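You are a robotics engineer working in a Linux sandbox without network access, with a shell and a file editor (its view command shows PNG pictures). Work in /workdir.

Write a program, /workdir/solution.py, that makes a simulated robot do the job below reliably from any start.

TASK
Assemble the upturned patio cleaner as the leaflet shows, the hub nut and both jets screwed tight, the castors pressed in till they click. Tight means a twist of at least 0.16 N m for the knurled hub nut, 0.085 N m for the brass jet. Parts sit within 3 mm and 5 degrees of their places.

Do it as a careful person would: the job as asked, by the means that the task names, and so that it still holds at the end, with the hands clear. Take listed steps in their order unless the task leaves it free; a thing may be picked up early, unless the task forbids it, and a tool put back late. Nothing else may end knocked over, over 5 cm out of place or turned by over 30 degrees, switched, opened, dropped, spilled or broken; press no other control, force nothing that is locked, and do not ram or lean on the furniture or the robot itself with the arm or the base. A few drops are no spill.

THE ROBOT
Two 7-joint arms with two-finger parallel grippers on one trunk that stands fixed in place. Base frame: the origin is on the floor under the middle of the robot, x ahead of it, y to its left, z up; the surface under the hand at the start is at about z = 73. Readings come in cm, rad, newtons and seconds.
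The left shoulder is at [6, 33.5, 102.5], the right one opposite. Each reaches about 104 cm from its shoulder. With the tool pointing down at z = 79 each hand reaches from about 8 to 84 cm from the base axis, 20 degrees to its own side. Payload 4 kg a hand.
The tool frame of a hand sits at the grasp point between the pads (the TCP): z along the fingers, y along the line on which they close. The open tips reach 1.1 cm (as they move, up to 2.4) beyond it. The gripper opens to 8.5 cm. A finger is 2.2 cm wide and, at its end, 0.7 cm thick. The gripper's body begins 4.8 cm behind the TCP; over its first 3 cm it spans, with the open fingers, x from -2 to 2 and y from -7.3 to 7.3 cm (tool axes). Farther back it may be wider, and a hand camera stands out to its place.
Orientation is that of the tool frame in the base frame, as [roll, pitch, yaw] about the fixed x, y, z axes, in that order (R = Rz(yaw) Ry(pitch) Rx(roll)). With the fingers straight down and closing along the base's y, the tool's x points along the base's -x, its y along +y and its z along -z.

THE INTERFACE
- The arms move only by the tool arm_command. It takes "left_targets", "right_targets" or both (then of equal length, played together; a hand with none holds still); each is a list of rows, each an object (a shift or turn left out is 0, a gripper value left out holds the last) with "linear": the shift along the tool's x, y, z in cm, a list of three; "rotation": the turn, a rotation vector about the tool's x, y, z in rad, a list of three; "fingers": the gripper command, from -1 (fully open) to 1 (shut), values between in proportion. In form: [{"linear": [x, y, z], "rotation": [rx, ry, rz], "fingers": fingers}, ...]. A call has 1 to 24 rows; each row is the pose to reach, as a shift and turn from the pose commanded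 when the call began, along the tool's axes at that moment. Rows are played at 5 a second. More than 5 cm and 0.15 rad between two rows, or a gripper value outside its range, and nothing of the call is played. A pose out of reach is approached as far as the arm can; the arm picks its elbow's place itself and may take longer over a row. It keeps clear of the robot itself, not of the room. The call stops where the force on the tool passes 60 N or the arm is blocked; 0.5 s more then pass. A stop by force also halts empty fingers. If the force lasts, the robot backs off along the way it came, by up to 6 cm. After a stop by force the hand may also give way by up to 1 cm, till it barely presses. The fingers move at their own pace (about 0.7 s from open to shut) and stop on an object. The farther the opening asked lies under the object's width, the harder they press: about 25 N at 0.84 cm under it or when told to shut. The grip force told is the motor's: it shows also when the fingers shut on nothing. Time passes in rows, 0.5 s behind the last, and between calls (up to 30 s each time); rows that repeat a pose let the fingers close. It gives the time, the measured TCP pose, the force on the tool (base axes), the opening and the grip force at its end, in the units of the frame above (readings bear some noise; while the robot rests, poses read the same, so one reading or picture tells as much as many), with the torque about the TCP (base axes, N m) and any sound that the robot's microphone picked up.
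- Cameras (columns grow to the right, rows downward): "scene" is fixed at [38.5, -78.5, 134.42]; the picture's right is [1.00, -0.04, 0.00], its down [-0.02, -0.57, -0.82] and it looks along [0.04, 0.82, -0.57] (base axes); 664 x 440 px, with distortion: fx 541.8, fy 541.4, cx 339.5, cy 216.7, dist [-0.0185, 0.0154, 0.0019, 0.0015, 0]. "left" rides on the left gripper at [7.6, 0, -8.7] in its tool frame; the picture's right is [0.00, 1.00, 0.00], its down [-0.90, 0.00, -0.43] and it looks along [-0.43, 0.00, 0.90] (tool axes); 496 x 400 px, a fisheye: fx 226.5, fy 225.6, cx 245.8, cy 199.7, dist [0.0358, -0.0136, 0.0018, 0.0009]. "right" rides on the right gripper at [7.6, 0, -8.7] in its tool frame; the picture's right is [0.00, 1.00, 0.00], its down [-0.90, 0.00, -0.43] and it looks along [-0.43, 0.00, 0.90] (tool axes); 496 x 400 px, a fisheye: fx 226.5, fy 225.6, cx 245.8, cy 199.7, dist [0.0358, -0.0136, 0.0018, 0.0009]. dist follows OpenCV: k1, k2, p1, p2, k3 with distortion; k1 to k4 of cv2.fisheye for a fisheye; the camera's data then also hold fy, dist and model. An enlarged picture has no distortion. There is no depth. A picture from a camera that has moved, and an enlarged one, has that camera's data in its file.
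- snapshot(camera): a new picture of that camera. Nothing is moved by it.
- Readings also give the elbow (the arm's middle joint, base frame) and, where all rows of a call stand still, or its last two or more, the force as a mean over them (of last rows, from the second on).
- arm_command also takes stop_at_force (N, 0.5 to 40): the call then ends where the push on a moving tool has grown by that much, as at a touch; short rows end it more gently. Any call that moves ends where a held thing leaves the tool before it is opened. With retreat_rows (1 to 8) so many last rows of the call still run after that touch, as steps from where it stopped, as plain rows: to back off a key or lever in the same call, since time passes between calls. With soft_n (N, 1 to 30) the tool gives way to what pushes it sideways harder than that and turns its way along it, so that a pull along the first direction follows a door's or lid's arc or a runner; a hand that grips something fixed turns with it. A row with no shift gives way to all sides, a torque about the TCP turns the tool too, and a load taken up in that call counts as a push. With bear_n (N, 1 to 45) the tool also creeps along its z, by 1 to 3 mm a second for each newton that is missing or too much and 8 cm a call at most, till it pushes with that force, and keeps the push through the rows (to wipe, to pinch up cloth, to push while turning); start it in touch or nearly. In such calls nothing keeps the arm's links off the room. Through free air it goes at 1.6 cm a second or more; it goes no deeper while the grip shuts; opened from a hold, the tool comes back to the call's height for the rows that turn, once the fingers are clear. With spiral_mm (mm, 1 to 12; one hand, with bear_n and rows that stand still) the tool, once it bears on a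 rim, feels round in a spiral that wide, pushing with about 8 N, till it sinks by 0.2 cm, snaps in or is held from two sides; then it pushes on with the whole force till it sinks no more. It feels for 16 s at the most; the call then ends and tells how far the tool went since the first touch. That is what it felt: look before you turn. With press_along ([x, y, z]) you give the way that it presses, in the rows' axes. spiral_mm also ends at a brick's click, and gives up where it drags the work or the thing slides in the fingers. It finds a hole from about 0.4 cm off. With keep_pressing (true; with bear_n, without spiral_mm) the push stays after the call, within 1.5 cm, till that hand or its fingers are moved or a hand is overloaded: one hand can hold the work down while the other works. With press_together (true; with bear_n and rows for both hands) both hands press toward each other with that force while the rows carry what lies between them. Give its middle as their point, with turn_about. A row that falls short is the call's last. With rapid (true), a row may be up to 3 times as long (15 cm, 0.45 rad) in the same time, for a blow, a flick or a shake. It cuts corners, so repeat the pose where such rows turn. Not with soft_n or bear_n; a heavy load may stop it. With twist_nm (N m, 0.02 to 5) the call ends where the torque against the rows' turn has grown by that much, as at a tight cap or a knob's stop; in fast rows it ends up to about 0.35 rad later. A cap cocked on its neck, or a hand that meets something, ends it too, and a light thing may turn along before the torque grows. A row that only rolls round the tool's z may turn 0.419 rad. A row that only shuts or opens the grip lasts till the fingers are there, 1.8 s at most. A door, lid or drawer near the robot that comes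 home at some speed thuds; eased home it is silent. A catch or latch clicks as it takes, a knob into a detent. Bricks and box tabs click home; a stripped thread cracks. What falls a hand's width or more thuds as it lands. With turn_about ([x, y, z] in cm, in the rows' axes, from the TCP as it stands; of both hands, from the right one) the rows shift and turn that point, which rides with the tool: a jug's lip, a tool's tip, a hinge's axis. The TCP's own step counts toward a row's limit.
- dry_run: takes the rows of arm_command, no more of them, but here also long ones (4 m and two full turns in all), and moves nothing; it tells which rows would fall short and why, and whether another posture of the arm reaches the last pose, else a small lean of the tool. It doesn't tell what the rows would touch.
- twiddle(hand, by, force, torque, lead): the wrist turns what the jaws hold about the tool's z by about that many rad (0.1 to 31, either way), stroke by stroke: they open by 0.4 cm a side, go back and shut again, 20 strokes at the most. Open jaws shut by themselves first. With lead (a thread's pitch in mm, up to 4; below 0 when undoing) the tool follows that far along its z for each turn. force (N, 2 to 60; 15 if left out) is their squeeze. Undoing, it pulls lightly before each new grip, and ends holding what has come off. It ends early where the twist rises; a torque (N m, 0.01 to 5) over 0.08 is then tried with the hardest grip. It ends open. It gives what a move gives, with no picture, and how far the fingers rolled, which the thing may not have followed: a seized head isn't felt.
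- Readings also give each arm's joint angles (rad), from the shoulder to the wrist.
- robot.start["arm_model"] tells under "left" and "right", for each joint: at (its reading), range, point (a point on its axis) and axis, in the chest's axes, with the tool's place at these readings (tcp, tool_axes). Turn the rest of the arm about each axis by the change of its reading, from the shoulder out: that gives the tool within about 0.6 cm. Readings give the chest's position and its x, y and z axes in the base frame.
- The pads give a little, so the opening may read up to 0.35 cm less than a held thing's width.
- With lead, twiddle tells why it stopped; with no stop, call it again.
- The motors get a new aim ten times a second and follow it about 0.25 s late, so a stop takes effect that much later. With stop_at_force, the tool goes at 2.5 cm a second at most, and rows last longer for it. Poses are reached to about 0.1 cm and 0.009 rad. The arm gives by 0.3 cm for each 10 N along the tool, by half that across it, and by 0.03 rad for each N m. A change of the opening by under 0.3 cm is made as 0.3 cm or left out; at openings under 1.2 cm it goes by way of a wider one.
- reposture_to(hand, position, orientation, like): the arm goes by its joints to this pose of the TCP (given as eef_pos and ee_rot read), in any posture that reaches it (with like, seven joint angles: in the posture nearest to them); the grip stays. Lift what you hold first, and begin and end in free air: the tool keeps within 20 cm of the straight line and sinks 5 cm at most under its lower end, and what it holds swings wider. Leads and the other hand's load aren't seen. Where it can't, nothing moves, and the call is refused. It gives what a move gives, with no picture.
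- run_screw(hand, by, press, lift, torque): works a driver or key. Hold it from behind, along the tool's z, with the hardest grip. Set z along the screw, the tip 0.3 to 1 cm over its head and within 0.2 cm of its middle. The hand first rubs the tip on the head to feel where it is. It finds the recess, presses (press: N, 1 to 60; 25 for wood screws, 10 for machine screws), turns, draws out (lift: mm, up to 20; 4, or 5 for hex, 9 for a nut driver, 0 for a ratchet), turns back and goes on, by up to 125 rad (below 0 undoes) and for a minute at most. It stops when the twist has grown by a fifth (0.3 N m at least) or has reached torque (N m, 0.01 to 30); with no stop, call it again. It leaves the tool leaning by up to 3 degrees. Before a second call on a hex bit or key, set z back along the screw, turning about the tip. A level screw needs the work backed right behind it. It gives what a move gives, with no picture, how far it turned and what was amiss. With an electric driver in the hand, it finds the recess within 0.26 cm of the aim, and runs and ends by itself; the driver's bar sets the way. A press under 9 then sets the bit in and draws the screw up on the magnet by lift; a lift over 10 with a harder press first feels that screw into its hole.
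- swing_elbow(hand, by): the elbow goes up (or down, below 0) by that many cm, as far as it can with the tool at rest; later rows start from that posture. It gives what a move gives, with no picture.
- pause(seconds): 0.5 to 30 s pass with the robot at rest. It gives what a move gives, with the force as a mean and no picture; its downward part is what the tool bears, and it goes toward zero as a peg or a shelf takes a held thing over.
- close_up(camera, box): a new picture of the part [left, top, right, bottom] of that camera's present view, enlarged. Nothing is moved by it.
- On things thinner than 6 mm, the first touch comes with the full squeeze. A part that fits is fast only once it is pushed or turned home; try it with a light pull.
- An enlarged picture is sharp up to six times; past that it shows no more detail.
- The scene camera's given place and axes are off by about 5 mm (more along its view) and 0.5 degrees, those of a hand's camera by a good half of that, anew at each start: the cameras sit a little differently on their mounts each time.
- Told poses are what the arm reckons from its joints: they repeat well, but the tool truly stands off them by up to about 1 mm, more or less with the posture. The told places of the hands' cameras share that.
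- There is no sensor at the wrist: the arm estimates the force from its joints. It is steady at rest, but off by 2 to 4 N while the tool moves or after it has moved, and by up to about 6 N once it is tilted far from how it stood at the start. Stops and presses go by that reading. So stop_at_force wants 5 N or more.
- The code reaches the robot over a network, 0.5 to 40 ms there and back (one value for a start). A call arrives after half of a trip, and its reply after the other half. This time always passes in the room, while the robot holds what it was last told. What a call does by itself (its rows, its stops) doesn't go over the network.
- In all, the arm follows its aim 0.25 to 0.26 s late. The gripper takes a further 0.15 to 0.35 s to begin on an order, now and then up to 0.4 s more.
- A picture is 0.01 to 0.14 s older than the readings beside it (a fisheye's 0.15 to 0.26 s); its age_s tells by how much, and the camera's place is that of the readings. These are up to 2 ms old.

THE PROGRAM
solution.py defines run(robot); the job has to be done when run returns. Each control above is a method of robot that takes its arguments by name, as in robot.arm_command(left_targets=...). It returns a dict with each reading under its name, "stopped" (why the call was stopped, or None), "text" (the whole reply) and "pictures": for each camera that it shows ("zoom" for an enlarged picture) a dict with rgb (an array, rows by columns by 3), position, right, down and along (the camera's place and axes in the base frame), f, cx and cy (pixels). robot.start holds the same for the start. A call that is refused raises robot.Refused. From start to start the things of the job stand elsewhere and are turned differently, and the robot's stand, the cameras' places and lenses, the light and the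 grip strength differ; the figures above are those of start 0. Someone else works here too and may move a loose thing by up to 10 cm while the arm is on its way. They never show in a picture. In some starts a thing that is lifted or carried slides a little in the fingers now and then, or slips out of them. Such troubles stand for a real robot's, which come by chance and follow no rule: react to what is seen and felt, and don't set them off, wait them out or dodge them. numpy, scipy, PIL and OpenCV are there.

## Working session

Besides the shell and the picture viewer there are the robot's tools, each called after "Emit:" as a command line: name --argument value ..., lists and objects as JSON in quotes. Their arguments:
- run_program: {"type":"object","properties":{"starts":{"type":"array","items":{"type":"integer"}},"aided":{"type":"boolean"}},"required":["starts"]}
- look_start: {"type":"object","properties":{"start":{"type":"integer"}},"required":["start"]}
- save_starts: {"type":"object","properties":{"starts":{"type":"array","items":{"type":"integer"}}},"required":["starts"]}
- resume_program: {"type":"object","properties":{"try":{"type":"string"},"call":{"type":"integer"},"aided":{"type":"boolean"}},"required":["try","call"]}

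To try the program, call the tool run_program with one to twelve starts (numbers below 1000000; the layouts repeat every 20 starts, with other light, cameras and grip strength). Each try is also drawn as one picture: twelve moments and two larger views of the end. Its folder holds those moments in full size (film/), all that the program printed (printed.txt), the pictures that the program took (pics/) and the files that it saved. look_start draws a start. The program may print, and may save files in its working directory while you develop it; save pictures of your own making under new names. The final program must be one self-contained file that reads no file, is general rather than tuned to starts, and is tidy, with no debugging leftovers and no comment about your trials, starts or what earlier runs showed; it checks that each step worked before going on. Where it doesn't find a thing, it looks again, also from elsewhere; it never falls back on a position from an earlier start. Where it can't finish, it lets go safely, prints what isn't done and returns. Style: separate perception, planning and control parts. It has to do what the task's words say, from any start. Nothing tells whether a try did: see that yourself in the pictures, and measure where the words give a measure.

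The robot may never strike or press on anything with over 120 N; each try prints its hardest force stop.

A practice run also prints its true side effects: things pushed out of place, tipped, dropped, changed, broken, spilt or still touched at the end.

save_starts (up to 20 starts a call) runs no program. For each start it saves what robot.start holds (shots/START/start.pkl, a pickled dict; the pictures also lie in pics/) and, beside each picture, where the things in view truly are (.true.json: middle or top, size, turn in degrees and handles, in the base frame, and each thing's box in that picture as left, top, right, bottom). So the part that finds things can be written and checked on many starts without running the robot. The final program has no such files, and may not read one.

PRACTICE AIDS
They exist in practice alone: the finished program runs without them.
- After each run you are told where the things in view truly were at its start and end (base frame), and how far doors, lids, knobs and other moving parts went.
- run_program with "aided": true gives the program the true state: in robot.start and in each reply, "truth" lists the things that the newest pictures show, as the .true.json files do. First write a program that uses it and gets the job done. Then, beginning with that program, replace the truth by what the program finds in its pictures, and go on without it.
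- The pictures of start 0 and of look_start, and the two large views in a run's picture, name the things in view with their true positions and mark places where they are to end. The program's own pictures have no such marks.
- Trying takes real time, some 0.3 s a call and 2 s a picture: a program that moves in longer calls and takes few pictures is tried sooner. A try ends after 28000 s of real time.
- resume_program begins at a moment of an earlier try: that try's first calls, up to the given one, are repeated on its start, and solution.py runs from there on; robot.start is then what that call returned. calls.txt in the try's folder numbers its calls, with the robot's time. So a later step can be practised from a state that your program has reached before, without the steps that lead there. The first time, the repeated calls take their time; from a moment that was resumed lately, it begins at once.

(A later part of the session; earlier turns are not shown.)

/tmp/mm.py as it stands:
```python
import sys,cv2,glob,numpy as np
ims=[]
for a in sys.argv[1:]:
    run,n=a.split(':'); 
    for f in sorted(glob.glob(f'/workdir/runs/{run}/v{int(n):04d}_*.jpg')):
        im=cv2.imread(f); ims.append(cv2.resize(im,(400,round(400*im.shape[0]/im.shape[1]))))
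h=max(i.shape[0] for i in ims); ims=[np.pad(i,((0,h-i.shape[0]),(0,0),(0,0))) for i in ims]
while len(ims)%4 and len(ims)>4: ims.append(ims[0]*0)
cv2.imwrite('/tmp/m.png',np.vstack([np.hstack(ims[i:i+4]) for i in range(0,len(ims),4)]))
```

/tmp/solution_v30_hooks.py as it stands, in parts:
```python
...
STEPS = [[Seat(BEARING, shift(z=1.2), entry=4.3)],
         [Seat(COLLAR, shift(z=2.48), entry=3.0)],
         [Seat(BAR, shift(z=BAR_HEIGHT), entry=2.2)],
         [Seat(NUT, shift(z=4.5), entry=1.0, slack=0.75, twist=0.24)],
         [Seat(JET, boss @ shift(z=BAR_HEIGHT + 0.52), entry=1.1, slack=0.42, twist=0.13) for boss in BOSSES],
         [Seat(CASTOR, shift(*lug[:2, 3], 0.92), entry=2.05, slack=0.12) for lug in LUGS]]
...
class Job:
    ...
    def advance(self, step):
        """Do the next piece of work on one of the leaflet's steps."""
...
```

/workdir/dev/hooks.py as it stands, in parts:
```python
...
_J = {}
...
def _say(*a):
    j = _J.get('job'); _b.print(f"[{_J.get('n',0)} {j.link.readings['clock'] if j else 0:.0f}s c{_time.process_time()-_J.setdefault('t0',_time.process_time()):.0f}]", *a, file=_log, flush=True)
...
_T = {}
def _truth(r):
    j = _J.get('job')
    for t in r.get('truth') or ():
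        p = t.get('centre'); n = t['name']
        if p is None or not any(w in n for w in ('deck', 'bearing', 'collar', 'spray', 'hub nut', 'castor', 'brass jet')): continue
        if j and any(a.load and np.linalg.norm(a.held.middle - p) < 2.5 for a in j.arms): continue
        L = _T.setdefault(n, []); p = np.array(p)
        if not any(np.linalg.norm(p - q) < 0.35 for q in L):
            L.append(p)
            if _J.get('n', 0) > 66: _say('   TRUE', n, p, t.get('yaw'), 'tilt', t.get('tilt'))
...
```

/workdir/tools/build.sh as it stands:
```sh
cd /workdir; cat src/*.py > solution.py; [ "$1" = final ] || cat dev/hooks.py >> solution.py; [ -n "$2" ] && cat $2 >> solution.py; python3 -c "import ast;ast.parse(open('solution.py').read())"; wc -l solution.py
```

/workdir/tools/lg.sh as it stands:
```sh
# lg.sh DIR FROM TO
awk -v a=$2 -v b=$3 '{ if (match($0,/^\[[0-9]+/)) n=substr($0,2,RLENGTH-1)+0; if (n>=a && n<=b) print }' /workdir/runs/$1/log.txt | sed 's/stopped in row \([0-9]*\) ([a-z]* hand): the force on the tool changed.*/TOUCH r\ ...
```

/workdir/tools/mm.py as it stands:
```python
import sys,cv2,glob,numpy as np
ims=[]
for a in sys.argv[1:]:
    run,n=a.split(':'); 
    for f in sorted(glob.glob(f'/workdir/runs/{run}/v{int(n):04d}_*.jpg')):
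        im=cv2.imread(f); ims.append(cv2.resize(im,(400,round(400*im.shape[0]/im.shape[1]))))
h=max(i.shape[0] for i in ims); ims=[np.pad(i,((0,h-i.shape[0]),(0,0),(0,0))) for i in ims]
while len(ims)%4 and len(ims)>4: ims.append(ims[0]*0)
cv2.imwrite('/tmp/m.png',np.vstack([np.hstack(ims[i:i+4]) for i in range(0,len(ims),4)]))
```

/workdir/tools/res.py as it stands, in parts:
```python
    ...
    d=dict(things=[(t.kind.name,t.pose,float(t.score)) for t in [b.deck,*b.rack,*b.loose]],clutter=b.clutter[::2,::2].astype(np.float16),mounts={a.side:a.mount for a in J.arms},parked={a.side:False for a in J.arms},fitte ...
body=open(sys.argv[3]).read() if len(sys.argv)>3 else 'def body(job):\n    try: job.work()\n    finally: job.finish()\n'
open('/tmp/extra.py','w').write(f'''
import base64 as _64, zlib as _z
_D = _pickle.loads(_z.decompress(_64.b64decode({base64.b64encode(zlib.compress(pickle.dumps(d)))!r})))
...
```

```bash
cd /workdir; cat src/e_perception*
```

```text
# ======================================================================================
# Perception: finding the things
# ======================================================================================

SURE = 0.48


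def find_mount(views, tool):
    """How a hand's camera sits off its told place, from pictures of its own fingers."""
    told = views[0].pose
    fingers = Shape(Strokes(apply(inverse(told) @ tool, FINGER_LINES)))
    offsets = grid(span(-0.8, 0.8, 0.07), span(-0.8, 0.8, 0.07), span(-1.2, 1.2, 0.15)) @ told[:3, :3].T
    guess = shift(*offsets[scan(fingers, told, views, offsets, 0.05, spacing=0.25).argmax()]) @ told
    seen = refine(fingers, guess, views, held_to((0.3, 0.3, 0.5), (0.003, 0.003, 0.003), told),
                  (0.05, 0.03, 0.02, 0.015), anchor=told)
    return inverse(seen) @ told, match(fingers, seen, views)


@dataclasses.dataclass(eq=False)
class Thing:
    kind: Kind
    pose: np.ndarray
    score: float = 1.0
    evidence: float = 0.0

    @property
    def middle(self):
        return apply(self.pose, self.kind.middle)

    @property
    def bottom(self):
        return apply(self.pose, self.kind.shape.cloud)[:, 2].min()

    @property
    def screen(self):
        return self.kind.shape, self.pose

    def away(self, point):
        """The level distance of its middle from a point."""
        return math.hypot(*(self.middle - point)[:2])


def surest(things):
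    return max(things, key=lambda thing: thing.score)


def likeliest(first, *rivals):
    """The first, unless a rival has clearly more evidence."""
    return max((first, *rivals), key=lambda thing: thing.evidence - 0.08 * abs(thing.evidence) * (thing is not first))


def likeness(pose, other):
    """The cosine of the angle that a part is tipped through between two poses."""
    return float(np.dot(pose[2, :3], other[2, :3]))


def best_views(views, point, count, skip=0):
    """The views that show a point, the largest and steepest first."""
    showing = [view for view in views if view.shows(point + 1.5 * np.c_[ring(1, 4), np.zeros(4)]).all()]
    return sorted(showing, key=lambda view: (10 + math.hypot(*(view.eye - point)[:2])) / view.focal)[skip:][:count]


def settle(kind, pose, views, screens=(), reaches=(0.15, 0.1, 0.06, 0.04, 0.025), tumbled=False):
    """The thing that the pictures show at or near this pose; unless tumbled, it keeps its height and lean."""
    stiffness = (held_to((1.5, 1.5, 1.5), (0.3, 0.3, 0.3)) if tumbled else
                 held_to((0.4, 0.4, 0.02 + kind.wobble), (kind.wobble, kind.wobble, 0.3)))
    spacing = min(0.3, 0.05 * kind.radius)
    pose = refine(kind.shape, pose, views, stiffness, reaches, screens, spacing, pivot=kind.middle)
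    tinted = min(1.0, tint_shares(kind, pose, views, np.zeros((1, 3)), screens)[0] / 0.5)
    score, evidence = appraise(kind.shape, pose, views, screens, spacing)
    return Thing(kind, pose, score * tinted, min(evidence, evidence * tinted))


def sightings(kind, poses, views, tiles, reach, count=1, skip=0):
    """Rough guesses at things of a kind that rest in one of these poses within reach of the tiles' centres."""
    steps = span(-reach, reach, 0.2 if kind.radius < 5 else 0.3)
    offsets = grid(steps, steps, [0.0])
    around = grid(*[span(-reach - 1.5, reach + 1.5, 0.25)] * 2, [1.2])
    guesses = []
    for centre in tiles:
        near = best_views(views, centre, count, skip)
        if sum(sample(view.tints[kind.tint], view.project(centre + around)).sum() for view in near) < 4:
            continue
        for rest in poses:
            pose = shift(*centre) @ rest
            likely = offsets[tint_shares(kind, pose, near, offsets) > (0.35 if kind.radius < 5 else 0.6)]
            if len(likely):
                scores = scan(kind.shape, pose, near, likely, 0.16, spacing=min(0.6, 0.1 * kind.radius))
                guesses.append(Thing(kind, shift(*likely[scores.argmax()]) @ pose, scores.max(), scores.max()))
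    kept = []
    for guess in sorted(guesses, key=lambda thing: -thing.score):
        rivals = [other for other in kept if other.away(guess.middle) < 0.7 * kind.radius]
        alike = sum(likeness(other.pose, guess.pose) > 0.9 for other in rivals)
        if guess.score > 0.2 and len(kept) < 70 and alike < 5 and all(
                guess.score > 0.7 * other.score for other in rivals):
            kept.append(guess)
    return kept


def search(kind, poses, views, tiles, reach, screens=(), count=1):
    """The things that the sightings settle into, the surest first."""
    return distinct([settle(kind, guess.pose, best_views(views, guess.middle, count), screens)
                     for guess in sightings(kind, poses, views, tiles, reach, count)])


def distinct(things):
    """The surest first, and none that overlaps one with more evidence."""
    kept = []
    for thing in sorted(things, key=lambda thing: -thing.evidence):
        if all(thing.away(other.middle) > min(2.0, thing.kind.radius) for other in kept):
            kept.append(thing)
    return sorted(kept, key=lambda thing: -thing.score)


def attitudes(kind):
    """Turns that take a part near every attitude."""
    return [yaw @ turn(x=tilt) @ turn(z=roll) for tilt in span(0, math.pi, 0.4)
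            for yaw in yaws(max(1, round(16 * math.sin(tilt)))) for roll in kind.rolls]


def find_tumbled(guess, view, screens):
    """The part that looks roughly like the guess, but may lean or lie on top of something."""
    kind = guess.kind
    pivot = apply(guess.pose, kind.spots.mean(0)) if kind is CASTOR else guess.middle
    ray = unit(view.eye - pivot)
    if kind is BAR:
        along = unit(np.cross(ray, np.cross(guess.pose[:3, 0], ray)))
        sideways = np.cross(ray, along)
        turns = [turn(*pitch * sideways) @ frame(axes=guess.pose) @ turn(x=roll)
                 for pitch in span(-0.64, 0.64, 0.08) for roll in np.arange(8) * math.pi / 4]
        offsets = grid(span(-4, 4, 0.3), [-0.2, 0.0, 0.2], span(-1, 7, 0.6)) @ [along, sideways, ray]
    else:
        turns = attitudes(kind)
        offsets = grid(span(-0.8, 0.8, 0.2), span(-0.8, 0.8, 0.2), [0.0, 2.0, 4.5]) @ [*view.pose.T[:2, :3], ray]
    guesses = []
    for attitude in turns:
        pose = shift(*pivot) @ attitude @ shift(*-apply(inverse(guess.pose), pivot))
        scores = scan(kind.shape, pose, [view], offsets, 0.14, spacing=min(0.5, 0.12 * kind.radius))
        guesses.append(Thing(kind, shift(*offsets[scores.argmax()]) @ pose, scores.max()))
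    guesses.sort(key=lambda thing: -thing.score)
    return likeliest(*(settle(kind, thing.pose, [view], screens, tumbled=True) for thing in guesses[:16]))


def find_deck(views, tiles):
    """The deck, but for the quarter turns that its four sockets leave open."""
    for bowl in search(ROUND_OF_DECK, ROUND_OF_DECK.rests, views, tiles, 4.0, count=4)[:1]:
        for deck in search(DECK, DECK.rests, views, [bowl.pose[:3, 3]], 0.0, count=4)[:1]:
            if deck.score > 0.3:
                return deck
    return None


def find_held(kind, expected, tool, view):
    """The part between the fingers, which may have slid or swung on the pads from its expected pose."""
    offsets = grid(span(-1.2, 1.2, 0.1), [0.0], span(-1.2, 1.2, 0.1)) @ tool[:3, :3].T
    stiffness = held_to((0.4, 0.12, 0.4), (0.04, 0.15, 0.1), tool)
    pads = shift(*apply(tool, (0, 0, 1.6)))

    def fitted(guess):
        pose = refine(kind.shape, guess, [view], stiffness, (0.1, 0.06, 0.04, 0.025, 0.015, 0.015), spacing=0.08,
                      pivot=kind.grips[0].place[:3, 3])
        return Thing(kind, pose, *appraise(kind.shape, pose, [view], (), 0.08))

    def guessed(pitch, roll):
        pose = pads @ turn(*pitch * tool[:3, 1]) @ inverse(pads) @ expected @ turn(z=roll)
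        scores = scan(kind.shape, pose, [view], offsets, 0.06, spacing=0.2)
        return Thing(kind, shift(*offsets[scores.argmax()]) @ pose, scores.max())

    best = fitted(expected)
    if best.score > 0.8:
        return best
    rolls = (-0.52, -0.26, 0.0, 0.26) if len(kind.rolls) > 1 else (0.0,)
    return likeliest(best, *(fitted(surest([guessed(pitch, roll) for roll in rolls]).pose)
                             for pitch in span(-0.6, 0.6, 0.15)))


def find_near(shape, expected, pivot, view, screens, reach):
    """The pose and match of a level shape that lies within reach of its expected pose."""
    offsets = grid(span(-reach, reach, 0.08), span(-reach, reach, 0.08), [0.0])
    scores = scan(shape, expected, [view], offsets, 0.06, screens, 0.15)
    pose = refine(shape, shift(*offsets[scores.argmax()]) @ expected, [view],
                  held_to((0.3, 0.3, 0.1), (0.006, 0.006, 0.02)), (0.08, 0.05, 0.03, 0.02, 0.015), screens, 0.1,
                  pivot=pivot)
    return pose, appraise(shape, pose, [view], screens, 0.1)[0]


def find_seated(seat, home, yaw, view, screens):
    """The part that stands on a seat, most likely turned by this yaw; a jet may also be cocked or on the rim."""
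    kind, pivot = seat.kind, shift(z=seat.kind.middle[2])
    on_axis = np.outer(span(-0.2, seat.entry + 0.3, 0.05), UP)

    def best_of(turns, offsets=on_axis):
        guesses = []
        for pose in (home @ pivot @ attitude @ inverse(pivot) for attitude in turns):
            scores = scan(kind.shape, pose, [view], offsets, 0.06, screens)
            guesses.append(Thing(kind, shift(*offsets[scores.argmax()]) @ pose, scores.max()))
        return surest(map(fitted, sorted(guesses, key=lambda thing: -thing.score)[:3]))

    def fitted(guess):
        loose = 0.05 + lean(guess.pose)
        pose = refine(kind.shape, guess.pose, [view], held_to((0.15, 0.15, 0.4), (loose, loose, 0.3)),
                      (0.1, 0.06, 0.04, 0.025, 0.015), screens, 0.08)
        score = match(kind.shape, pose, [view], screens, 0.08)
        if kind is CASTOR or kind is JET and score > 0.68:
            return Thing(kind, pose, score)
        return Thing(kind, pose, score * min(1.0, tint_shares(kind, pose, [view], np.zeros((1, 3)), screens)[0] / 0.3))

    flats = yaws(4, math.pi / 3)
    best = best_of([turn(z=yaw), *(flats if kind is JET else ())])
    if best.score < 0.55 and kind is CASTOR:
        return surest([best, best_of(yaws(24))])
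    if best.score < 0.55 and kind is JET:
        tilts = [np.eye(4), *(turn(*axis) for axis in np.c_[ring(0.4, 8), np.zeros(8)])]
        askew = best_of([tilt @ flat for tilt in tilts for flat in flats],
                        grid(span(-1.0, 1.0, 0.1), span(-1.0, 1.0, 0.1), [seat.slack + 0.2]))
        return askew if askew.score > best.score + 0.12 else best
    return best


MAP_CORNER = np.array([0.0, -70.0])
MAP_CELL = 0.2
MAP_SIZE = (500, 700)
CLUTTER_CELL = 0.4
LEAFLET_SLOPE = 1.45
LEAFLET_TOP = 28.0
THIN_TOPS = 1.8


def map_cells(points):
    cells = np.clip((points[..., :2] - MAP_CORNER) / MAP_CELL, 0, np.subtract(MAP_SIZE, 1)).astype(int)
    return cells[..., 0], cells[..., 1]


def disc(radius):
    return cv2.getStructuringElement(cv2.MORPH_ELLIPSE, (2 * round(radius) + 1,) * 2)


def carved(views, masks, standing, height):
    """Those of the map's standing cells where, at this height, no picture shows a gap in its mask."""
    cells = MAP_CORNER + grid(*(np.arange(size) + 0.5 for size in standing.shape)) * CLUTTER_CELL
    kept = np.flatnonzero(standing)
    for view, busy in zip(views, masks):
        points = np.c_[cells[kept], np.full(len(kept), TABLE + height)]
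        kept = kept[~view.shows(points) | (sample(busy, view.project(points)) > 0)]
    left = np.zeros(standing.size, np.uint8)
    left[kept] = 1
    return left.reshape(standing.shape)


def find_specks(views, covered, standing):
    """Heights for what is too slim to count as standing: small things, and long flat ones such as tape."""
    specks = carved(views, [cv2.dilate(busy, disc(2)) for busy in covered], 1 - cv2.dilate(standing, disc(2)), 0.5)
    _, labels, boxes, _ = cv2.connectedComponentsWithStats(specks)
    return specks * np.where(boxes[:, 2:4].max(1) * CLUTTER_CELL > 3.0, 0.05, 1.3)[labels]


def find_clutter(views, things):
    """Upper bounds for the heights of all else on the table: what no picture shows to be free air.

    Thin studs and posts don't show in this, so all that isn't flat counts as taller than it looks.
    """
    cell, step = CLUTTER_CELL, round(CLUTTER_CELL / MAP_CELL)
    known = [apply(thing.pose, Shape(solid).edges(100 * UP, 1.0)[0])
             for thing in things for solid in thing.kind.shape.solids]
    covered = [1 - view.tints["table"] for view in views]
    for view, busy in zip(views, covered):
        for points in known:
            view.paint(busy, points, 0, 0.9)
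    standing = carved(views, covered, np.ones(np.floor_divide(MAP_SIZE, step)), 0.2)
    for operation in (cv2.MORPH_CLOSE, cv2.MORPH_OPEN):
        standing = cv2.morphologyEx(standing, operation, disc(0.8 / cell))
    free, heights = standing == 0, 1.3 * standing + find_specks(views, covered, standing)
    tall = [cv2.morphologyEx(busy & ~view.tints["brass"] & ~view.tints["wood"], cv2.MORPH_OPEN, disc(3))
            for view, busy in zip(views, covered)]
    for low, high in itertools.pairwise((1.3, 2.5, 4.0, 6.0, 8.0, 10.0, 12.0)):
        standing = carved(views, tall, standing, low)
        heights[cv2.morphologyEx(standing, cv2.MORPH_CLOSE, disc(1.5 / cell)) > 0] = high
    girth = cv2.dilate(cv2.distanceTransform(1 - free.astype(np.uint8), cv2.DIST_L2, 5), disc(3.0 / cell)) * cell
    heights = np.minimum(heights, 1.3 + 0.3 * girth ** 2)
    heights = with_borders(np.where(heights > 2.0, THIN_TOPS * heights, heights), free)
    return heights.repeat(step, 0).repeat(step, 1).astype(np.float32)


def with_borders(heights, free):
    """The heights with a low kerb before the free table's near edge, and the leaflet's slope behind its far one."""
    seen = free.any(0)
    rows = np.arange(len(free))[:, None]
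    near_edge = int(np.median(free.argmax(0)[seen])) if seen.any() else 0
    far_edge = np.where(seen, len(free) - free[::-1].argmax(0), len(free))
    slope = np.minimum(LEAFLET_SLOPE * (rows - far_edge + 1) * CLUTTER_CELL, LEAFLET_TOP)
    return np.where(slope > 0, slope, np.where(rows < near_edge + 2, 1.5, heights))


def tiles_over(low, high, reach):
    return grid(*(np.arange(start + reach, end + reach, 2 * reach) for start, end in zip(low, high)), [TABLE])


class Bench:
    """What is known of the things on the table. fitted holds each fitted part's pose in its seat's frame."""

    AREA = ((18.0, -45.0), (76.0, 51.0))

    def __init__(self):
        self.deck = None
        self.rack = []
        self.loose = []
        self.mirages = []
        self.vain_slides = []
        self.fitted = {}
        self.key_votes = 0.0
        self.bar_play = 0.0
        self.clutter = np.zeros(MAP_SIZE, np.float32)
        self.first_clutter = None

    def place(self, seat):
        """A seat's pose in the deck's frame."""
        return turn(z=self.bar_play * seat.swings) @ seat.place

    def home(self, seat):
        return self.deck.pose @ self.place(seat)

    def part_on(self, seat):
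        return Thing(seat.kind, self.home(seat) @ self.fitted[seat])

    @property
    def things(self):
        return [self.deck, *self.rack, *map(self.part_on, self.fitted), *self.loose] if self.deck else []

    def loose_of(self, kind):
        return [part for part in self.loose if part.kind is kind]

    def ground(self, point):
        """The height of what a loose part would rest on there."""
        return TABLE + DECK_FLOOR * (self.deck.away(point) < DECK_WALL)

    def solids_on(self, seats):
        """The solids of the parts on these seats, in the deck's frame."""
        return [solid for seat in seats for solid in seat.kind.shape.placed(self.place(seat) @ self.fitted[seat])]

    def assembly(self, *without):
        """The hub, the sockets and the parts fitted so far, as one shape in the deck's frame."""
        return Shape(*HUB, *SOCKETS, *self.solids_on(seat for seat in self.fitted if seat not in without))

    def place_deck(self, views, tiles):
        """Find the deck among these tiles; tells whether it was there."""
        deck = find_deck(views, tiles)
        if deck is None:
            return False
        if self.deck:
            deck.pose = min((deck.pose @ yaw for yaw in yaws(4)), key=lambda pose: angle_between(pose, self.deck.pose))
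        self.deck = deck
        for view in best_views(views, deck.pose[:3, 3], 3):
            self.vote_on_key(find_near(self.assembly(), deck.pose, (0, 0, 3), view, [], 0.5)[0], view)
        return True

    def follow_deck(self, view, screens, doubtful=()):
        """Follow the small slides and turns of deck and bar in a wide picture; tells whether they are still there.

        The parts on the doubtful seats have no say in how far the bar has swung.
        """
        swinging = [seat for seat in self.fitted if seat.swings]
        shape = Shape(BOWL, *self.assembly(*swinging).solids)
        flat = shift(*self.deck.pose[:2, 3], TABLE) @ turn(z=heading(self.deck.pose[:3, 0]))
        offsets = grid(span(-1.2, 1.2, 0.15), span(-1.2, 1.2, 0.15), [0.0])
        guesses = []
        for yaw in span(-0.06, 0.06, 0.03):
            scores = scan(shape, flat @ turn(z=yaw), [view], offsets, 0.1, screens, 0.4) - 0.15 * abs(yaw)
            guesses.append(Thing(DECK, shift(*offsets[scores.argmax()]) @ flat @ turn(z=yaw), scores.max()))
        pose = refine(shape, surest(guesses).pose, [view], held_to((0.4, 0.4, 0.04), (0.001, 0.001, 0.03)),
                      (0.12, 0.07, 0.04), screens, 0.3)
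        self.deck.score = match(shape, pose, [view], screens, 0.3)
        if self.deck.score < 0.35:
            return False
        self.deck.pose = pose
        if swinging:
            bar = Shape(*self.solids_on(seat for seat in swinging if seat not in doubtful))
            screens = [*screens, (shape, pose)]
            self.bar_play += max(span(-0.1, 0.1, 0.008) - self.bar_play, key=lambda yaw: scan(
                bar, pose @ turn(z=yaw), [view], np.zeros((1, 3)), 0.07, screens, 0.3)[0])
        return True

    def vote_on_key(self, pose, view, screens=()):
        """Weigh this picture's word on which way the spindle's key points, until the bar is on it."""
        if any(seat.swings for seat in self.fitted):
            return
        hub = Shape(*HUB, *self.solids_on(self.fitted))
        self.key_votes += match(hub, pose, [view], screens) - match(hub, pose @ turn(z=QUARTER), [view], screens)
        if self.key_votes < 0:
            self.deck.pose, self.key_votes = self.deck.pose @ turn(z=QUARTER), -self.key_votes

    def update(self, wide, close, wanted):
        """Find everything anew in a survey's wide and close pictures; wanted counts the loose parts by kind."""
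        if not self.place_deck(wide, tiles_over(*self.AREA, 4.0)):
            return False
        if not self.rack:
            racks = search(RACK, RACK.rests, wide, tiles_over(*self.AREA, 6.0), 6.0)
            self.rack = [rack for rack in racks[:1] if rack.score > 0.5]
        self.loose = []
        usual = [part for kind, count in wanted.items()
                 for part in self.find_loose(kind, count, wide if kind is BAR else close, thorough=False)]
        for part in sorted(usual, key=lambda part: -part.evidence):
            if part.score > SURE and not self.is_sunk(part):
                self.loose.append(part)
        for kind, count in wanted.items():
            if len(self.loose_of(kind)) < count and self.first_clutter is not None:
                self.loose = [part for part in self.loose if part.kind is not kind]
                self.loose += self.find_loose(kind, count, wide if kind is BAR else close, thorough=True)
        self.clutter = find_clutter(wide, self.things)
        if self.first_clutter is None:
            self.first_clutter = self.clutter
        return True

    def find_loose(self, kind, count, views, thorough):
        """Up to so many loose parts of a kind, looked for on the table and, if thorough, wherever they may fall."""
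        reach = 6.0 if kind is BAR else 3.0
        screens = [thing.screen for thing in self.things if thing not in self.loose]
        table = [tile for tile in tiles_over(*self.AREA, reach) if self.deck.away(tile) > 11 - reach]
        inside = list(self.deck.pose[:3, 3] + tiles_over((-12, -12), (12, 12), reach) + (DECK_FLOOR - TABLE) * UP)
        usual = [*kind.rests, *kind.perches]
        found, hints = [], []

        def enough(parts):
            parts = [self.doubted(part) for part in parts
                     if not (self.is_sunk(part) or self.is_seated(part) or self.is_foreign(part))]
            found[:] = distinct([*found, *parts])
            return sum(part.score > SURE for part in found) >= count

        for tiles, poses, skip in ((table, usual, 0), (inside, usual, 0), (table + inside, kind.falls, 0),
                                   *((table + inside, [*usual, *kind.falls], skip) for skip in (1, 2))):
            guesses = sightings(kind, poses, views, tiles, reach, skip=skip)
            parts = [settle(kind, guess.pose, best_views(views, guess.middle, 1, skip), screens) for guess in guesses]
            if enough(part for part in parts if part.score > 0.37 and not self.is_aloft(part)) or not thorough:
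                return found[:count]
            hints += guesses
        known = [thing for thing in (*found, *self.things) if thing.score > SURE and thing.kind.radius < 5]
        for hint in [hint for hint in distinct(hints) if all(hint.away(thing.middle) > 1.2 for thing in known)][:6]:
            parts = [self.surfaced(find_tumbled(hint, view, screens), view)
                     for view in best_views(views, hint.middle, 2)]
            if enough(part for part in parts if part.score > SURE):
                break
        return [part for part in found[:count] if part.score > 0.15]

    def doubted(self, part):
        """The part, believed in less for each time that it proved not to be there."""
        for mirage in self.mirages:
            if (mirage.kind is part.kind and np.linalg.norm(mirage.middle - part.middle) < 1.0
                    and likeness(mirage.pose, part.pose) > 0.97):
                part.score, part.evidence = part.score / 2, part.evidence / 2
        return part

    def is_foreign(self, part):
        """Whether what was taken for a fallen part is more likely something else that lay there from the start."""
        usual = max(likeness(pose, part.pose) for pose in (*part.kind.rests, *part.kind.perches)) > 0.98
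        return (not usual and part.score < 0.65 and self.first_clutter is not None
                and self.first_clutter[map_cells(part.middle)] > 1.0)

    def is_aloft(self, part):
        return part.bottom > self.ground(part.middle) + 0.25 + 3 * part.kind.wobble

    def is_sunk(self, part):
        """Whether a loose part would be in the table or in another thing."""
        if part.bottom < self.ground(part.middle) - 0.25 - 3 * part.kind.wobble:
            return True
        cloud = apply(part.pose, part.kind.shape.cloud[::5])
        for other in self.things:
            perched = other.kind is RACK and part.kind is CASTOR and lean(part.pose) < 0.3
            if other.kind is not part.kind and not perched and other.kind.shape.holds(
                    apply(inverse(other.pose), cloud)).mean() > 0.12:
                return True
        return False

    def is_seated(self, part):
        """Whether what was taken for a loose part is one on its seat."""
        for seat in (seat for step in STEPS for seat in step if seat.kind is part.kind):
            middle = apply(self.home(seat), part.kind.middle)
            if part.away(middle) < 1.5 and lean(part.pose) < 0.3 and part.middle[2] > middle[2] - 1.2:
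                return True
            if part.away(middle) < 2.5 and seat in self.fitted and part.middle[2] > middle[2] - 1.2:
                return True
        return False

    def surfaced(self, part, view):
        """The part, brought nearer to the camera if it seems sunk: one picture tells its distance only roughly."""
        for _ in range(8):
            if self.is_sunk(part):
                part.pose = shift(*0.2 * unit(view.eye - part.middle)) @ part.pose
        return part
```

```bash
cd /workdir; sh tools/lg.sh 050_start167 60 1200 150 | grep -v " part \| held \|CHOOSE" | awk 'NR<=200' | grep -n "deck\|Fitted\|Setback\|TOUCH\|bear" | cut -c1-150 | sed 's/deckz [0-9.]* //' | head -120
```

```text
1:[66] seat s0.74 [-0.02 0. 0.05 0.01 -0.01 -0. ] 
2:[66] seat s0.72 [ 0.01 0.03 0.06 -0. -0. 0. ] 
3:[66] seat s0.74 [-0.04 0.04 0.01 0.01 0.01 -0. ] 
5: deck 44.6,1.2,75.9 2 lean 0 s0.77 
7: ball bearing 52.2,17.9,73.6 12 lean 0 s0.76 
17:[85] seat s0.85 [ 0.01 -0.02 0.06 0. -0. 0. ] | deck s0.69 [-0.11 -0.01 -0.05 -0. ] play 0.0
18:[90] seat s0.82 [ 0.01 -0.02 0.05 0. -0. -0. ] | deck s0.64 [-0.02 0.02 -0.06 0. ] play 0.0
19:[92] {'sf': 6.0} [44.43, 1.15, 77.18] F [-1.4, -2.4, 1.8] gap 3.17 TOUCH r20
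20:[93] {'bear_n': 15.0} [44.44, 1.15, 77.17] F [-4.0, -5.2, 14.7] gap 3.17 
22:[94] TRUE ball bearing [44.5 1.2 74.8] 97.0 tilt 0
23:[98] seat s0.81 [ 0.01 -0.01 0.04 0. -0. -0. ] | deck s0.60 [ 0.02 0.04 -0.03 0. ] play 0.0
24:[98] stance ball bearing [ 0.02 0.02 -0.02] lean 0.004 yaw 16 s0.91
25:[98] *** Fitted: ball bearing
26:[117] seat s0.85 [ 0. -0.02 0.01 -0. -0. -0. ] | deck s0.69 [ 0.06 0.06 -0.06 0. ] play 0.0
27:[122] seat s0.86 [ 0. -0.02 0.02 -0. 0. -0. ] | deck s0.67 [-0.03 -0. 0. 0. ] play 0.0
28:[125] {'bear_n': 15.0} [44.48, 1.21, 78.08] F [-4.4, -4.3, 16.4] gap 2.81 
31:[130] seat s0.82 [-0.01 -0.02 0.02 0. -0. -0. ] | deck s0.62 [ 0.02 0.01 -0.01 0. ] play 0.0
33:[130] *** Fitted: blue collar
34:[149] seat s0.78 [ 0.02 -0.01 0.04 -0. 0. 0. ] | deck s0.68 [-0.05 0. -0.04 -0. ] play 0.0
35:[154] seat s0.73 [ 0.02 -0. 0.05 -0. 0. 0. ] | deck s0.64 [-0.02 -0. -0.03 0. ] play 0.0
36:[157] {'bear_n': 15.0} [44.46, 1.12, 78.93] F [-5.9, -3.5, 13.4] gap 2.41 
39:[162] seat s0.71 [ 0.01 -0.02 0.03 0. 0. -0. ] | deck s0.53 [ 0. 0. -0.05 0. ] play -0.2
41:[162] *** Fitted: spray bar
42:[185] seat s0.71 [ 0.02 -0. 0. 0. 0. 0. ] | deck s0.60 [-0.02 0.04 -0.05 0. ] play -0.2
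43:[190] seat s0.72 [ 0.02 -0.01 -0.02 0. 0. 0. ] | deck s0.60 [-0.01 0. -0.01 0. ] play -0.2
46:[197] seat s0.72 [ 0.01 -0.02 0.01 0. 0. 0. ] | deck s0.67 [-0. -0.01 0.01 -0. ] play -0.2
48:[201] seat s0.71 [ 0.01 -0.02 0.01 0.01 0. 0. ] | deck s0.67 [-0. 0.02 -0.01 0. ] play -0.2
54:[213] seat s0.79 [-0.01 0.02 0.09 -0. 0. -0. ] | deck s0.55 [ 0.03 0. -0.03 -0. ] play 0.2
56:[217] seat s0.79 [-0. 0.01 0.06 0. 0. -0. ] | deck s0.59 [-0.01 -0.03 -0.09 -0. ] play 0.2
62:[232] seat s0.71 [-0. -0.01 0.01 0.01 0. 0. ] | deck s0.65 [ 0.04 0.01 -0.04 -0.08] play -0.2
64:[232] *** Fitted: hub nut
65:[255] seat s0.81 [ 0. -0.07 0. -0. -0. -0.01] | deck s0.84 [0.06 0.08 0. 0. ] play -0.2
66:[260] seat s0.83 [ 0.02 -0. -0. -0. -0. -0.01] | deck s0.86 [-0.01 0.01 -0.01 -0. ] play 0.2
67:[264] swung True | deck s0.85 [-0.04 0.06 0. -0. ] play -2.5
70:[270] seat s0.81 [ 0. 0. -0. -0. -0. -0.01] | deck s0.85 [-0.32 0.17 0. -0.01] play 0.7
71:[275] seat s0.55 [-0.03 -0.32 -0.04 -0. -0. 0. ] | deck s0.89 [ 0.03 -0.02 0.01 -0. ] play -2.1
72:[279] swung False | deck s0.88 [-0. 0.35 0.02 -0. ] play -0.2
75:[284] seat s0.77 [-0.01 0.01 0.03 0. -0. -0. ] | deck s0.84 [ 0.01 0.31 0.04 -0. ] play 0.2
77:[292] seat s0.68 [-0.08 -0.01 0.11 -0. -0.01 0.01] | deck s0.56 [ 0.03 -0.11 -0.04 -0. ] play -0.7
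84:[308] seat s0.79 [ 0.09 0.04 0.06 -0. -0. -0.01] | deck s0.56 [-0.03 -0.18 -0.1 -0.06] play -1.1
86:[308] *** Fitted: brass jet
87:[330] {'sf': 6.0} [39.98, 18.1, 75.48] F [0.6, 0.1, 2.2] gap 1.95 TOUCH r9
89:[356] seat s0.77 [ 0.32 0.08 0.04 0. -0. -0. ] | deck s0.55 [-0.15 -0.06 -0.08 0. ] play -1.1
90:[361] seat s0.76 [ 0.32 0.21 0.04 0. -0. 0. ] | deck s0.53 [-0.34 -0.12 -0.03 -0.06] play 1.6
92:[365] swung False | deck s0.52 [-0.29 -0.19 -0.08 0. ] play 3.0
95:[370] seat s0.77 [0.05 0.06 0.06 0. 0. 0.01] | deck s0.55 [-0.27 -0.17 -0.05 -0. ] play 3.0
97:[376] seat s0.83 [ 0.02 -0.03 0.06 -0. 0. -0. ] | deck s0.59 [ 0.02 -0.01 -0.07 0. ] play 3.0
104:[392] seat s0.85 [ 0.05 -0. 0.05 -0. 0. 0. ] | deck s0.58 [-0.08 0.04 -0.04 -0.04] play 4.4
106:[397] seat s0.81 [-0. -0.02 0.03 -0. 0. -0. ] | deck s0.59 [-0.01 -0.02 -0.09 0.03] play 2.5
109:[406] seat s0.76 [ 0. -0.01 0.03 -0. 0. 0. ] | deck s0.58 [-0.02 -0.03 -0.01 0.06] play -0.7
110:[406] *** Fitted: brass jet
112:[416] *** Setback: the castor isn't where it was seen
113:[480] seat s0.58 [-0.06 0.04 0.02 0.02 0.01 -0.01] | deck s0.58 [-0.02 -0.03 -0.01 0.06] play -0.7
114:[480] seat s0.65 [-0.04 -0.05 0.16 0.01 -0.01 -0. ] | deck s0.58 [-0.02 -0.03 -0.01 0.06] play -0.7
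115:[480] seat s0.49 [-0.01 -0.08 -0.03 0. 0. -0. ] | deck s0.58 [-0.02 -0.03 -0.01 0.06] play -0.7
117: deck 44.3,1.1,75.8 -5 lean 0 s0.63 
123:[502] seat s0.62 [ 0.02 -0.03 -0.03 0. -0. -0.02] | deck s0.67 [-0.05 -0.04 -0. 0. ] play -3.4
124:[507] seat s0.65 [ 0.03 0.01 0. -0. 0. -0.01] | deck s0.66 [-0.02 0.02 0.07 -0. ] play -3.0
125:[509] TRUE ball bearing [44.2 1. 74.8] 91.0 tilt 0
128:[514] seat s0.66 [ 0.01 -0.02 0.01 -0. 0. -0. ] | deck s0.66 [-0.05 -0.01 -0.03 0. ] play -3.4
130:[522] seat s0.68 [-0.02 -0.02 -0.01 -0. 0. -0. ] | deck s0.61 [-0.02 0.04 -0.02 -0. ] play -3.0
134:[533] seat s0.27 [ 0.12 -0.08 -0.01 -0. 0. -0. ] | deck s0.62 [ 0.08 -0.03 -0. -0. ] play -3.4
136:[537] seat s0.19 [ 0.1 -0.04 -0.02 -0. 0. -0. ] | deck s0.65 [-0.01 0.01 0. 0. ] play -3.4
138:[547] seat s0.33 [ 0.05 -0.05 0.02 0. 0. 0. ] | deck s0.66 [0.03 0.02 0. 0. ] play -3.4
140:[552] seat s0.41 [ 0.04 -0.06 0.01 -0. 0. -0.01] | deck s0.63 [-0.01 0.01 -0.05 0. ] play -3.4
142:[555] {'sf': 6.0} [54.06, -9.7, 82.37] F [-0.6, 0.3, 1.8] gap 0.0 TOUCH r6
143:[556] {'bear_n': 30.0} [54.12, -9.66, 82.2] F [-6.6, -4.7, 29.3] gap 0.0 heard: snap
144:[562] seat s0.38 [ 0.07 -0.04 0.01 -0. 0. -0.01] | deck s0.67 [-0.06 0. 0.01 0. ] play -3.4
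146:[562] *** Fitted: castor
147:[586] seat s0.71 [ 0.01 -0.06 0.03 -0. 0. 0. ] | deck s0.55 [-0.04 -0.02 -0.09 0. ] play -2.5
148:[591] seat s0.72 [-0.04 -0.17 0.01 0. 0. -0. ] | deck s0.55 [0.06 0.11 0.01 0. ] play -2.1
151:[598] seat s0.78 [ 0.04 -0.02 0.09 0. -0. -0.01] | deck s0.54 [-0.06 0.1 -0.05 -0. ] play -3.9
153:[606] seat s0.66 [-0.02 0.03 0.01 0. 0. 0.01] | deck s0.57 [ 0.01 -0.03 -0.02 0. ] play -2.5
155:[609] {'sf': 6.0} [55.57, 10.04, 82.31] F [-0.4, -0.1, 0.2] gap 0.0 TOUCH r8
156:[610] {'bear_n': 30.0} [55.74, 9.96, 82.13] F [-7.5, 4.8, 29.5] gap 0.0 heard: snap
157:[616] seat s0.69 [-0.02 -0. 0. 0. 0. 0. ] | deck s0.58 [-0.02 0.18 -0.01 -0.02] play -3.4
159:[616] *** Fitted: castor
161:[662] seat s0.63 [ 0.08 0.11 -0.04 -0. 0. 0. ] | deck s0.52 [-0.06 0.05 -0.01 0. ] play -3.9
162:[667] seat s0.64 [ 0.1 0.13 -0.02 -0. 0. 0. ] | deck s0.52 [-0.07 -0.1 0.05 -0. ] play -3.4
165:[674] seat s0.78 [ 0.03 0.04 0.08 -0. 0. 0. ] | deck s0.55 [-0.09 -0.1 0.02 0. ] play -3.4
167:[681] seat s0.53 [-0.01 -0. 0.02 0. -0. -0. ] | deck s0.59 [-0.04 -0.08 -0.12 -0. ] play -3.4
171:[692] seat s0.71 [0.01 0.01 0.02 0. 0. 0. ] | deck s0.55 [ 0.03 0.04 0.06 -0. ] play -3.0
173:[697] seat s0.69 [ 0.01 0.01 0.01 0. 0. -0. ] | deck s0.51 [-0.02 -0.01 -0.04 0. ] play -3.0
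175:[700] {'sf': 6.0} [33.99, -7.8, 82.31] F [0.5, 0.5, 1.4] gap 0.0 TOUCH r7
176:[701] {'bear_n': 30.0} [34.0, -7.89, 82.16] F [-2.3, 7.5, 29.7] gap 0.0 heard: snap
177:[707] seat s0.67 [ 0.02 0. 0.01 0. 0. -0. ] | deck s0.52 [0.01 0.01 0.01 0. ] play -3.0
179:[707] *** Fitted: castor
181:[755] seat s0.65 [ 0.06 -0.05 -0.07 -0. -0. 0. ] | deck s0.60 [ 0.05 -0.18 0.02 -0.01] play -3.4
182:[760] seat s0.60 [ 0.09 -0.07 -0.07 -0. -0. 0. ] | deck s0.56 [-0.06 0.08 0.09 0. ] play -3.4
183:[762] {'sf': 6.0} [34.4, 13.5, 79.5] F [-2.4, 2.0, 1.8] gap 3.0 TOUCH r11
186:[767] seat s0.73 [ 0.05 -0.02 0.07 0. 0. 0. ] | deck s0.59 [-0.1 0.06 0.03 -0. ] play -3.4
188:[772] seat s0.44 [-0.01 -0.04 -0. -0. 0. 0. ] | deck s0.56 [-0.14 0.08 -0.12 0. ] play -3.0
191:[783] seat s0.54 [-0.08 0.03 -0.03 -0. 0. 0. ] | deck s0.63 [ 0.07 0.06 0.01 -0. ] play -3.0
193:[788] seat s0.56 [-0.04 0.04 -0.03 -0. 0. 0.01] | deck s0.64 [ 0.05 -0.06 0.01 0. ] play -3.4
195:[791] {'sf': 6.0} [35.86, 11.95, 82.39] F [-0.5, -0.1, 2.5] gap 0.0 TOUCH r6
196:[792] {'bear_n': 30.0} [35.91, 12.0, 82.19] F [-4.3, -7.6, 29.1] gap 0.0 heard: snap
197:[798] seat s0.56 [-0.05 0.04 -0.02 -0. 0. 0. ] | deck s0.64 [ 0.04 -0.05 0.01 -0. ] play -3.4
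199:[798] *** Fitted: castor
```

```bash
cd /workdir; sed -n 80,200p dev/hooks.py; ls runs/050_start167/state*; python3 tools/mm.py 050_start167:392 050_start167:397 050_start167:406; ls runs/050_start167/pics | sed -n '1,400p' | awk -F_ '$1>=385 && $1<=408' | head -30
```

```text
def _seated(r, seat, home, yaw, view, screens):
    st = inverse(home) @ r.pose
    _say(' stance', seat.kind.name, st[:3, 3], f'lean {lean(st):.3f} yaw {math.degrees(heading(st[:3,0])):.0f} s{r.score:.2f}'); _draw('stance', view, seat.kind.shape, r.pose, screens)
_wrap(None, 'find_seated', _seated)
_lg = Job.let_go
def _let_go(job, arm):
    if arm.load:
        for seat, p in job.bench.fitted.items():
            if seat not in job.done: _say(' release', p[:3, 3], 'F', arm.reading('wrist_force'))
    _lg(job, arm)
Job.let_go = _let_go
_SEATS = [s for st in STEPS for s in st]
_KINDS = {k.name: k for k in (DECK, RACK, BEARING, COLLAR, BAR, NUT, JET, CASTOR)}
def _dump(job):
    b = job.bench; ix = _SEATS.index
    if b.deck is None: return
    _pickle.dump(dict(things=[(t.kind.name, t.pose, float(t.score)) for t in [b.deck, *b.rack, *b.loose]], clutter=b.clutter[::2, ::2].astype(np.float16),
        mounts={a.side: a.mount for a in job.arms}, parked={a.side: a.parked for a in job.arms}, fitted={ix(s): p for s, p in b.fitted.items()}, done=[ix(s) for s in job.done],
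        votes=b.key_votes, play=b.bar_play, start=_J.get('start')), open(f"state{_J['n']}.pkl", 'wb'))
def _restore(job, d):
    b = job.bench; b.clutter = d['clutter'].astype(np.float32).repeat(2, 0).repeat(2, 1); b.key_votes = d['votes']; b.first_clutter = b.clutter; b.bar_play = d['play']
    for name, pose, score in d['things']:
        t = Thing(_KINDS[name], pose, score)
        if t.kind is DECK: b.deck = t
        elif t.kind is RACK: b.rack = [t]
        else: b.loose.append(t)
    b.fitted = {_SEATS[i]: p for i, p in d['fitted'].items()}; job.done = {_SEATS[i] for i in d['done']}; job.stale = False; job.seen = set(b.fitted); job.clicks_before = {s: 0 for s in b.fitted}; job.surveys = 1
    for a in job.arms: a.mount, a.mount_match, a.parked = d['mounts'][a.side], 1.0, d['parked'][a.side]
_adv = Job.advance
def _advance(job, step):
    _dump(job); return _adv(job, step)
Job.advance = _advance
_wb = white_balance
def white_balance(rgb): return _wb(rgb) if rgb.shape[2] else np.ones(3, np.float32)
def _keep_start(r, job, robot):
    s = dict(robot.start); s.pop('truth', None)
    for a in job.arms: a.gains = s.setdefault('gains' + a.side, a.gains)
    _say('gains', *[a.gains for a in job.arms])
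    s['pictures'] = {k: {**p, 'rgb': np.zeros((*p['rgb'].shape[:2], 0), np.uint8)} for k, p in s['pictures'].items()}
    _J['start'] = s
_wrap(Job, '__init__', _keep_start)
_lc = Link.call
def _link_call(link, control, **k):
    try: return _lc(link, control, **k)
    except Setback:
        if control == 'reposture_to': _say('  REFUSED', np.array(k['position']), np.array(k['orientation']), 'like', np.array(k.get('like', 0)), 'from', link.readings[k['hand'] + '_joint angles'], link.readings[k['hand'] + '_eef_pos'])
        raise
Link.call = _link_call
_wrap(Job, 'has_swung', lambda r, j, a, s: _say(' swung', r, _J.get('deck', '')))
runs/050_start167/state130.pkl
runs/050_start167/state162.pkl
runs/050_start167/state232.pkl
runs/050_start167/state308.pkl
runs/050_start167/state333.pkl
runs/050_start167/state406.pkl
runs/050_start167/state480.pkl
runs/050_start167/state562.pkl
runs/050_start167/state616.pkl
runs/050_start167/state636.pkl
runs/050_start167/state66.pkl
runs/050_start167/state707.pkl
runs/050_start167/state728.pkl
runs/050_start167/state98.pkl
394_zoom.json
394_zoom.png
395_zoom.json
395_zoom.png
396_zoom.json
396_zoom.png
399_zoom.json
399_zoom.png
400_zoom.json
400_zoom.png
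401_zoom.json
401_zoom.png
405_zoom.json
405_zoom.png
```

```bash
cd /workdir; python3 - <<'EOF'
s=open('dev/hooks.py').read()
s=s.replace("""def _truth(r):
    j = _J.get('job')
""","""def _truth(r):
    j = _J.get('job')
    y = {t['name']: t.get('yaw') for t in r.get('truth') or () if t['name'] in ('patio cleaner deck', 'spray bar')}
    if len(y) == 2 and j and any(s.swings for s in j.bench.fitted) and y != _J.get('yaws'):
        _J['yaws'] = y; _say('   YAWS deck', y['patio cleaner deck'], 'bar off', (y['spray bar'] - y['patio cleaner deck'] + 90) % 180 - 90)
""")
open('dev/hooks.py','w').write(s)
open('/tmp/body1.py','w').write('''def body(job):
    job.advance(STEPS[4])
''')
EOF
python3 tools/res.py 050_start167 333 /tmp/body1.py; grep -n "^STEPS" -A12 src/c_models* | head -30
```

```text
2785 solution.py
186:STEPS = [[Seat(BEARING, shift(z=1.2), entry=4.3)],
187-         [Seat(COLLAR, shift(z=2.48), entry=3.0)],
188-         [Seat(BAR, shift(z=BAR_HEIGHT), entry=2.2)],
189-         [Seat(NUT, shift(z=4.5), entry=1.0, slack=0.75, twist=0.24)],
190-         [Seat(JET, boss @ shift(z=BAR_HEIGHT + 0.52), entry=1.1, slack=0.42, twist=0.13) for boss in BOSSES],
191-         [Seat(CASTOR, shift(*lug[:2, 3], 0.92), entry=2.05, slack=0.12) for lug in LUGS]]
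192-
193-
194-FINGER_LINES = [((x0, side * y0, z0), (x1, side * y1, z1)) for side in (-1, 1) for x0, y0, z0, x1, y1, z1 in [
195-    (1.1, 4.421, -2.595, 1.1, 4.421, 0.454), (1.1, 4.921, -2.595, 1.1, 4.921, 0.454),
196-    (1.1, 4.421, -2.595, 1.1, 4.921, -2.595), (1.0, 4.421, 0.955, 1.0, 4.921, 0.955),
197-    (-0.5, 4.266, 1.154, 0.5, 4.266, 1.154), (-1.1, 4.266, -2.446, -1.1, 4.266, 0.454)]]
198-OPEN = 8.5
```

Emit:
resume_program --try "050_start167" --call 333 --aided true

```text
start 167: the program ran to its end; ended at 924 s after 73 calls; force stops 0; side effects: none; picture: runs/052_start167/film.png
truly, at the start (base frame, cm): patio cleaner deck middle [44.5, 1.1, 75.9], turned -179.0 degrees; ball bearing middle [52.2, 17.9, 73.6], turned 92.0 degrees; seal collar middle [41.2, 18.2, 73.4], turned -121.0 degrees; spray bar middle [35.2, 24.5, 73.6], turned 177.0 degrees; knurled hub nut middle [26.0, -16.7, 73.7], turned -24.0 degrees; castor middle [45.3, -23.4, 74.0], turned -26.0 degrees; castor middle [48.3, -14.8, 74.0], turned -98.0 degrees; castor middle [25.7, -0.5, 74.0], turned -34.0 degrees; castor middle [56.5, -26.5, 74.0], turned -149.0 degrees; brass jet middle [33.3, -13.4, 73.8], turned 110.0 degrees; brass jet middle [26.9, -27.1, 73.8], turned 54.0 degrees; leaflet middle [72.6, 1.2, 86.3], turned -98.0 degrees; grease tin middle [48.5, 32.3, 73.8], turned -75.0 degrees; cup seal middle [44.8, -33.8, 73.4], turned -90.0 degrees; hollow dowel middle [51.5, -34.0, 73.6], turned -90.0 degrees; cup seal middle [37.9, -34.1, 73.4], turned -90.0 degrees
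truly, at the end (base frame, cm): patio cleaner deck middle [44.2, 1.1, 75.9], turned 175.0 degrees; ball bearing middle [44.2, 1.1, 74.8], turned 91.0 degrees; seal collar middle [44.3, 1.1, 75.9], turned -142.0 degrees; spray bar middle [44.2, 1.1, 76.9], turned 175.0 degrees; knurled hub nut middle [44.2, 1.1, 78.3], turned -2.0 degrees; castor middle [45.3, -23.4, 74.0], turned -26.0 degrees; castor middle [48.3, -14.8, 74.0], turned -98.0 degrees; castor middle [25.7, -0.5, 74.0], turned -34.0 degrees; castor middle [56.5, -26.5, 74.0], turned -149.0 degrees; brass jet middle [52.0, 0.5, 77.9], turned 85.0 degrees; brass jet middle [36.4, 1.7, 77.9], turned -141.0 degrees; leaflet middle [72.6, 1.2, 86.3], turned -98.0 degrees; alloy pump head middle [31.0, -57.0, 75.5], turned -90.0 degrees; seal retainer middle [31.5, -40.2, 73.5], turned -90.0 degrees; seal retainer middle [38.1, -40.7, 73.5], turned -90.0 degrees; grease tin middle [48.5, 32.3, 73.8], turned -75.0 degrees
truly, parts that move: brown mailer right inner wall turns from 90 (shut) to 0 (open) degrees: -0 at the start, -0 to -0 on the way, -0 at the end; brown mailer right wall top turns from 90 (shut) to 0 (open) degrees: -0 at the start, -0 to -0 on the way, -0 at the end; brown mailer right front ear turns from 90 (shut) to 0 (open) degrees: -0 at the start, -0 to -0 on the way, -0 at the end; brown mailer right outer wall turns from 90 (shut) to 0 (open) degrees: -0 at the start, -0 to -0 on the way, -0 at the end; brown mailer right lid wing turns from 90 (shut) to 0 (open) degrees: 0 at the start, 0 to 0 on the way, 0 at the end; brown mailer right back ear turns from 90 (shut) to 0 (open) degrees: 0 at the start, 0 to 0 on the way, 0 at the end; brown mailer front wall turns from 90 (shut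) to 0 (open) degrees: 0 at the start, 0 to 0 on the way, 0 at the end; brown mailer back wall turns from 90 (shut) to 0 (open) degrees: -0 at the start, -0 to -0 on the way, -0 at the end
```

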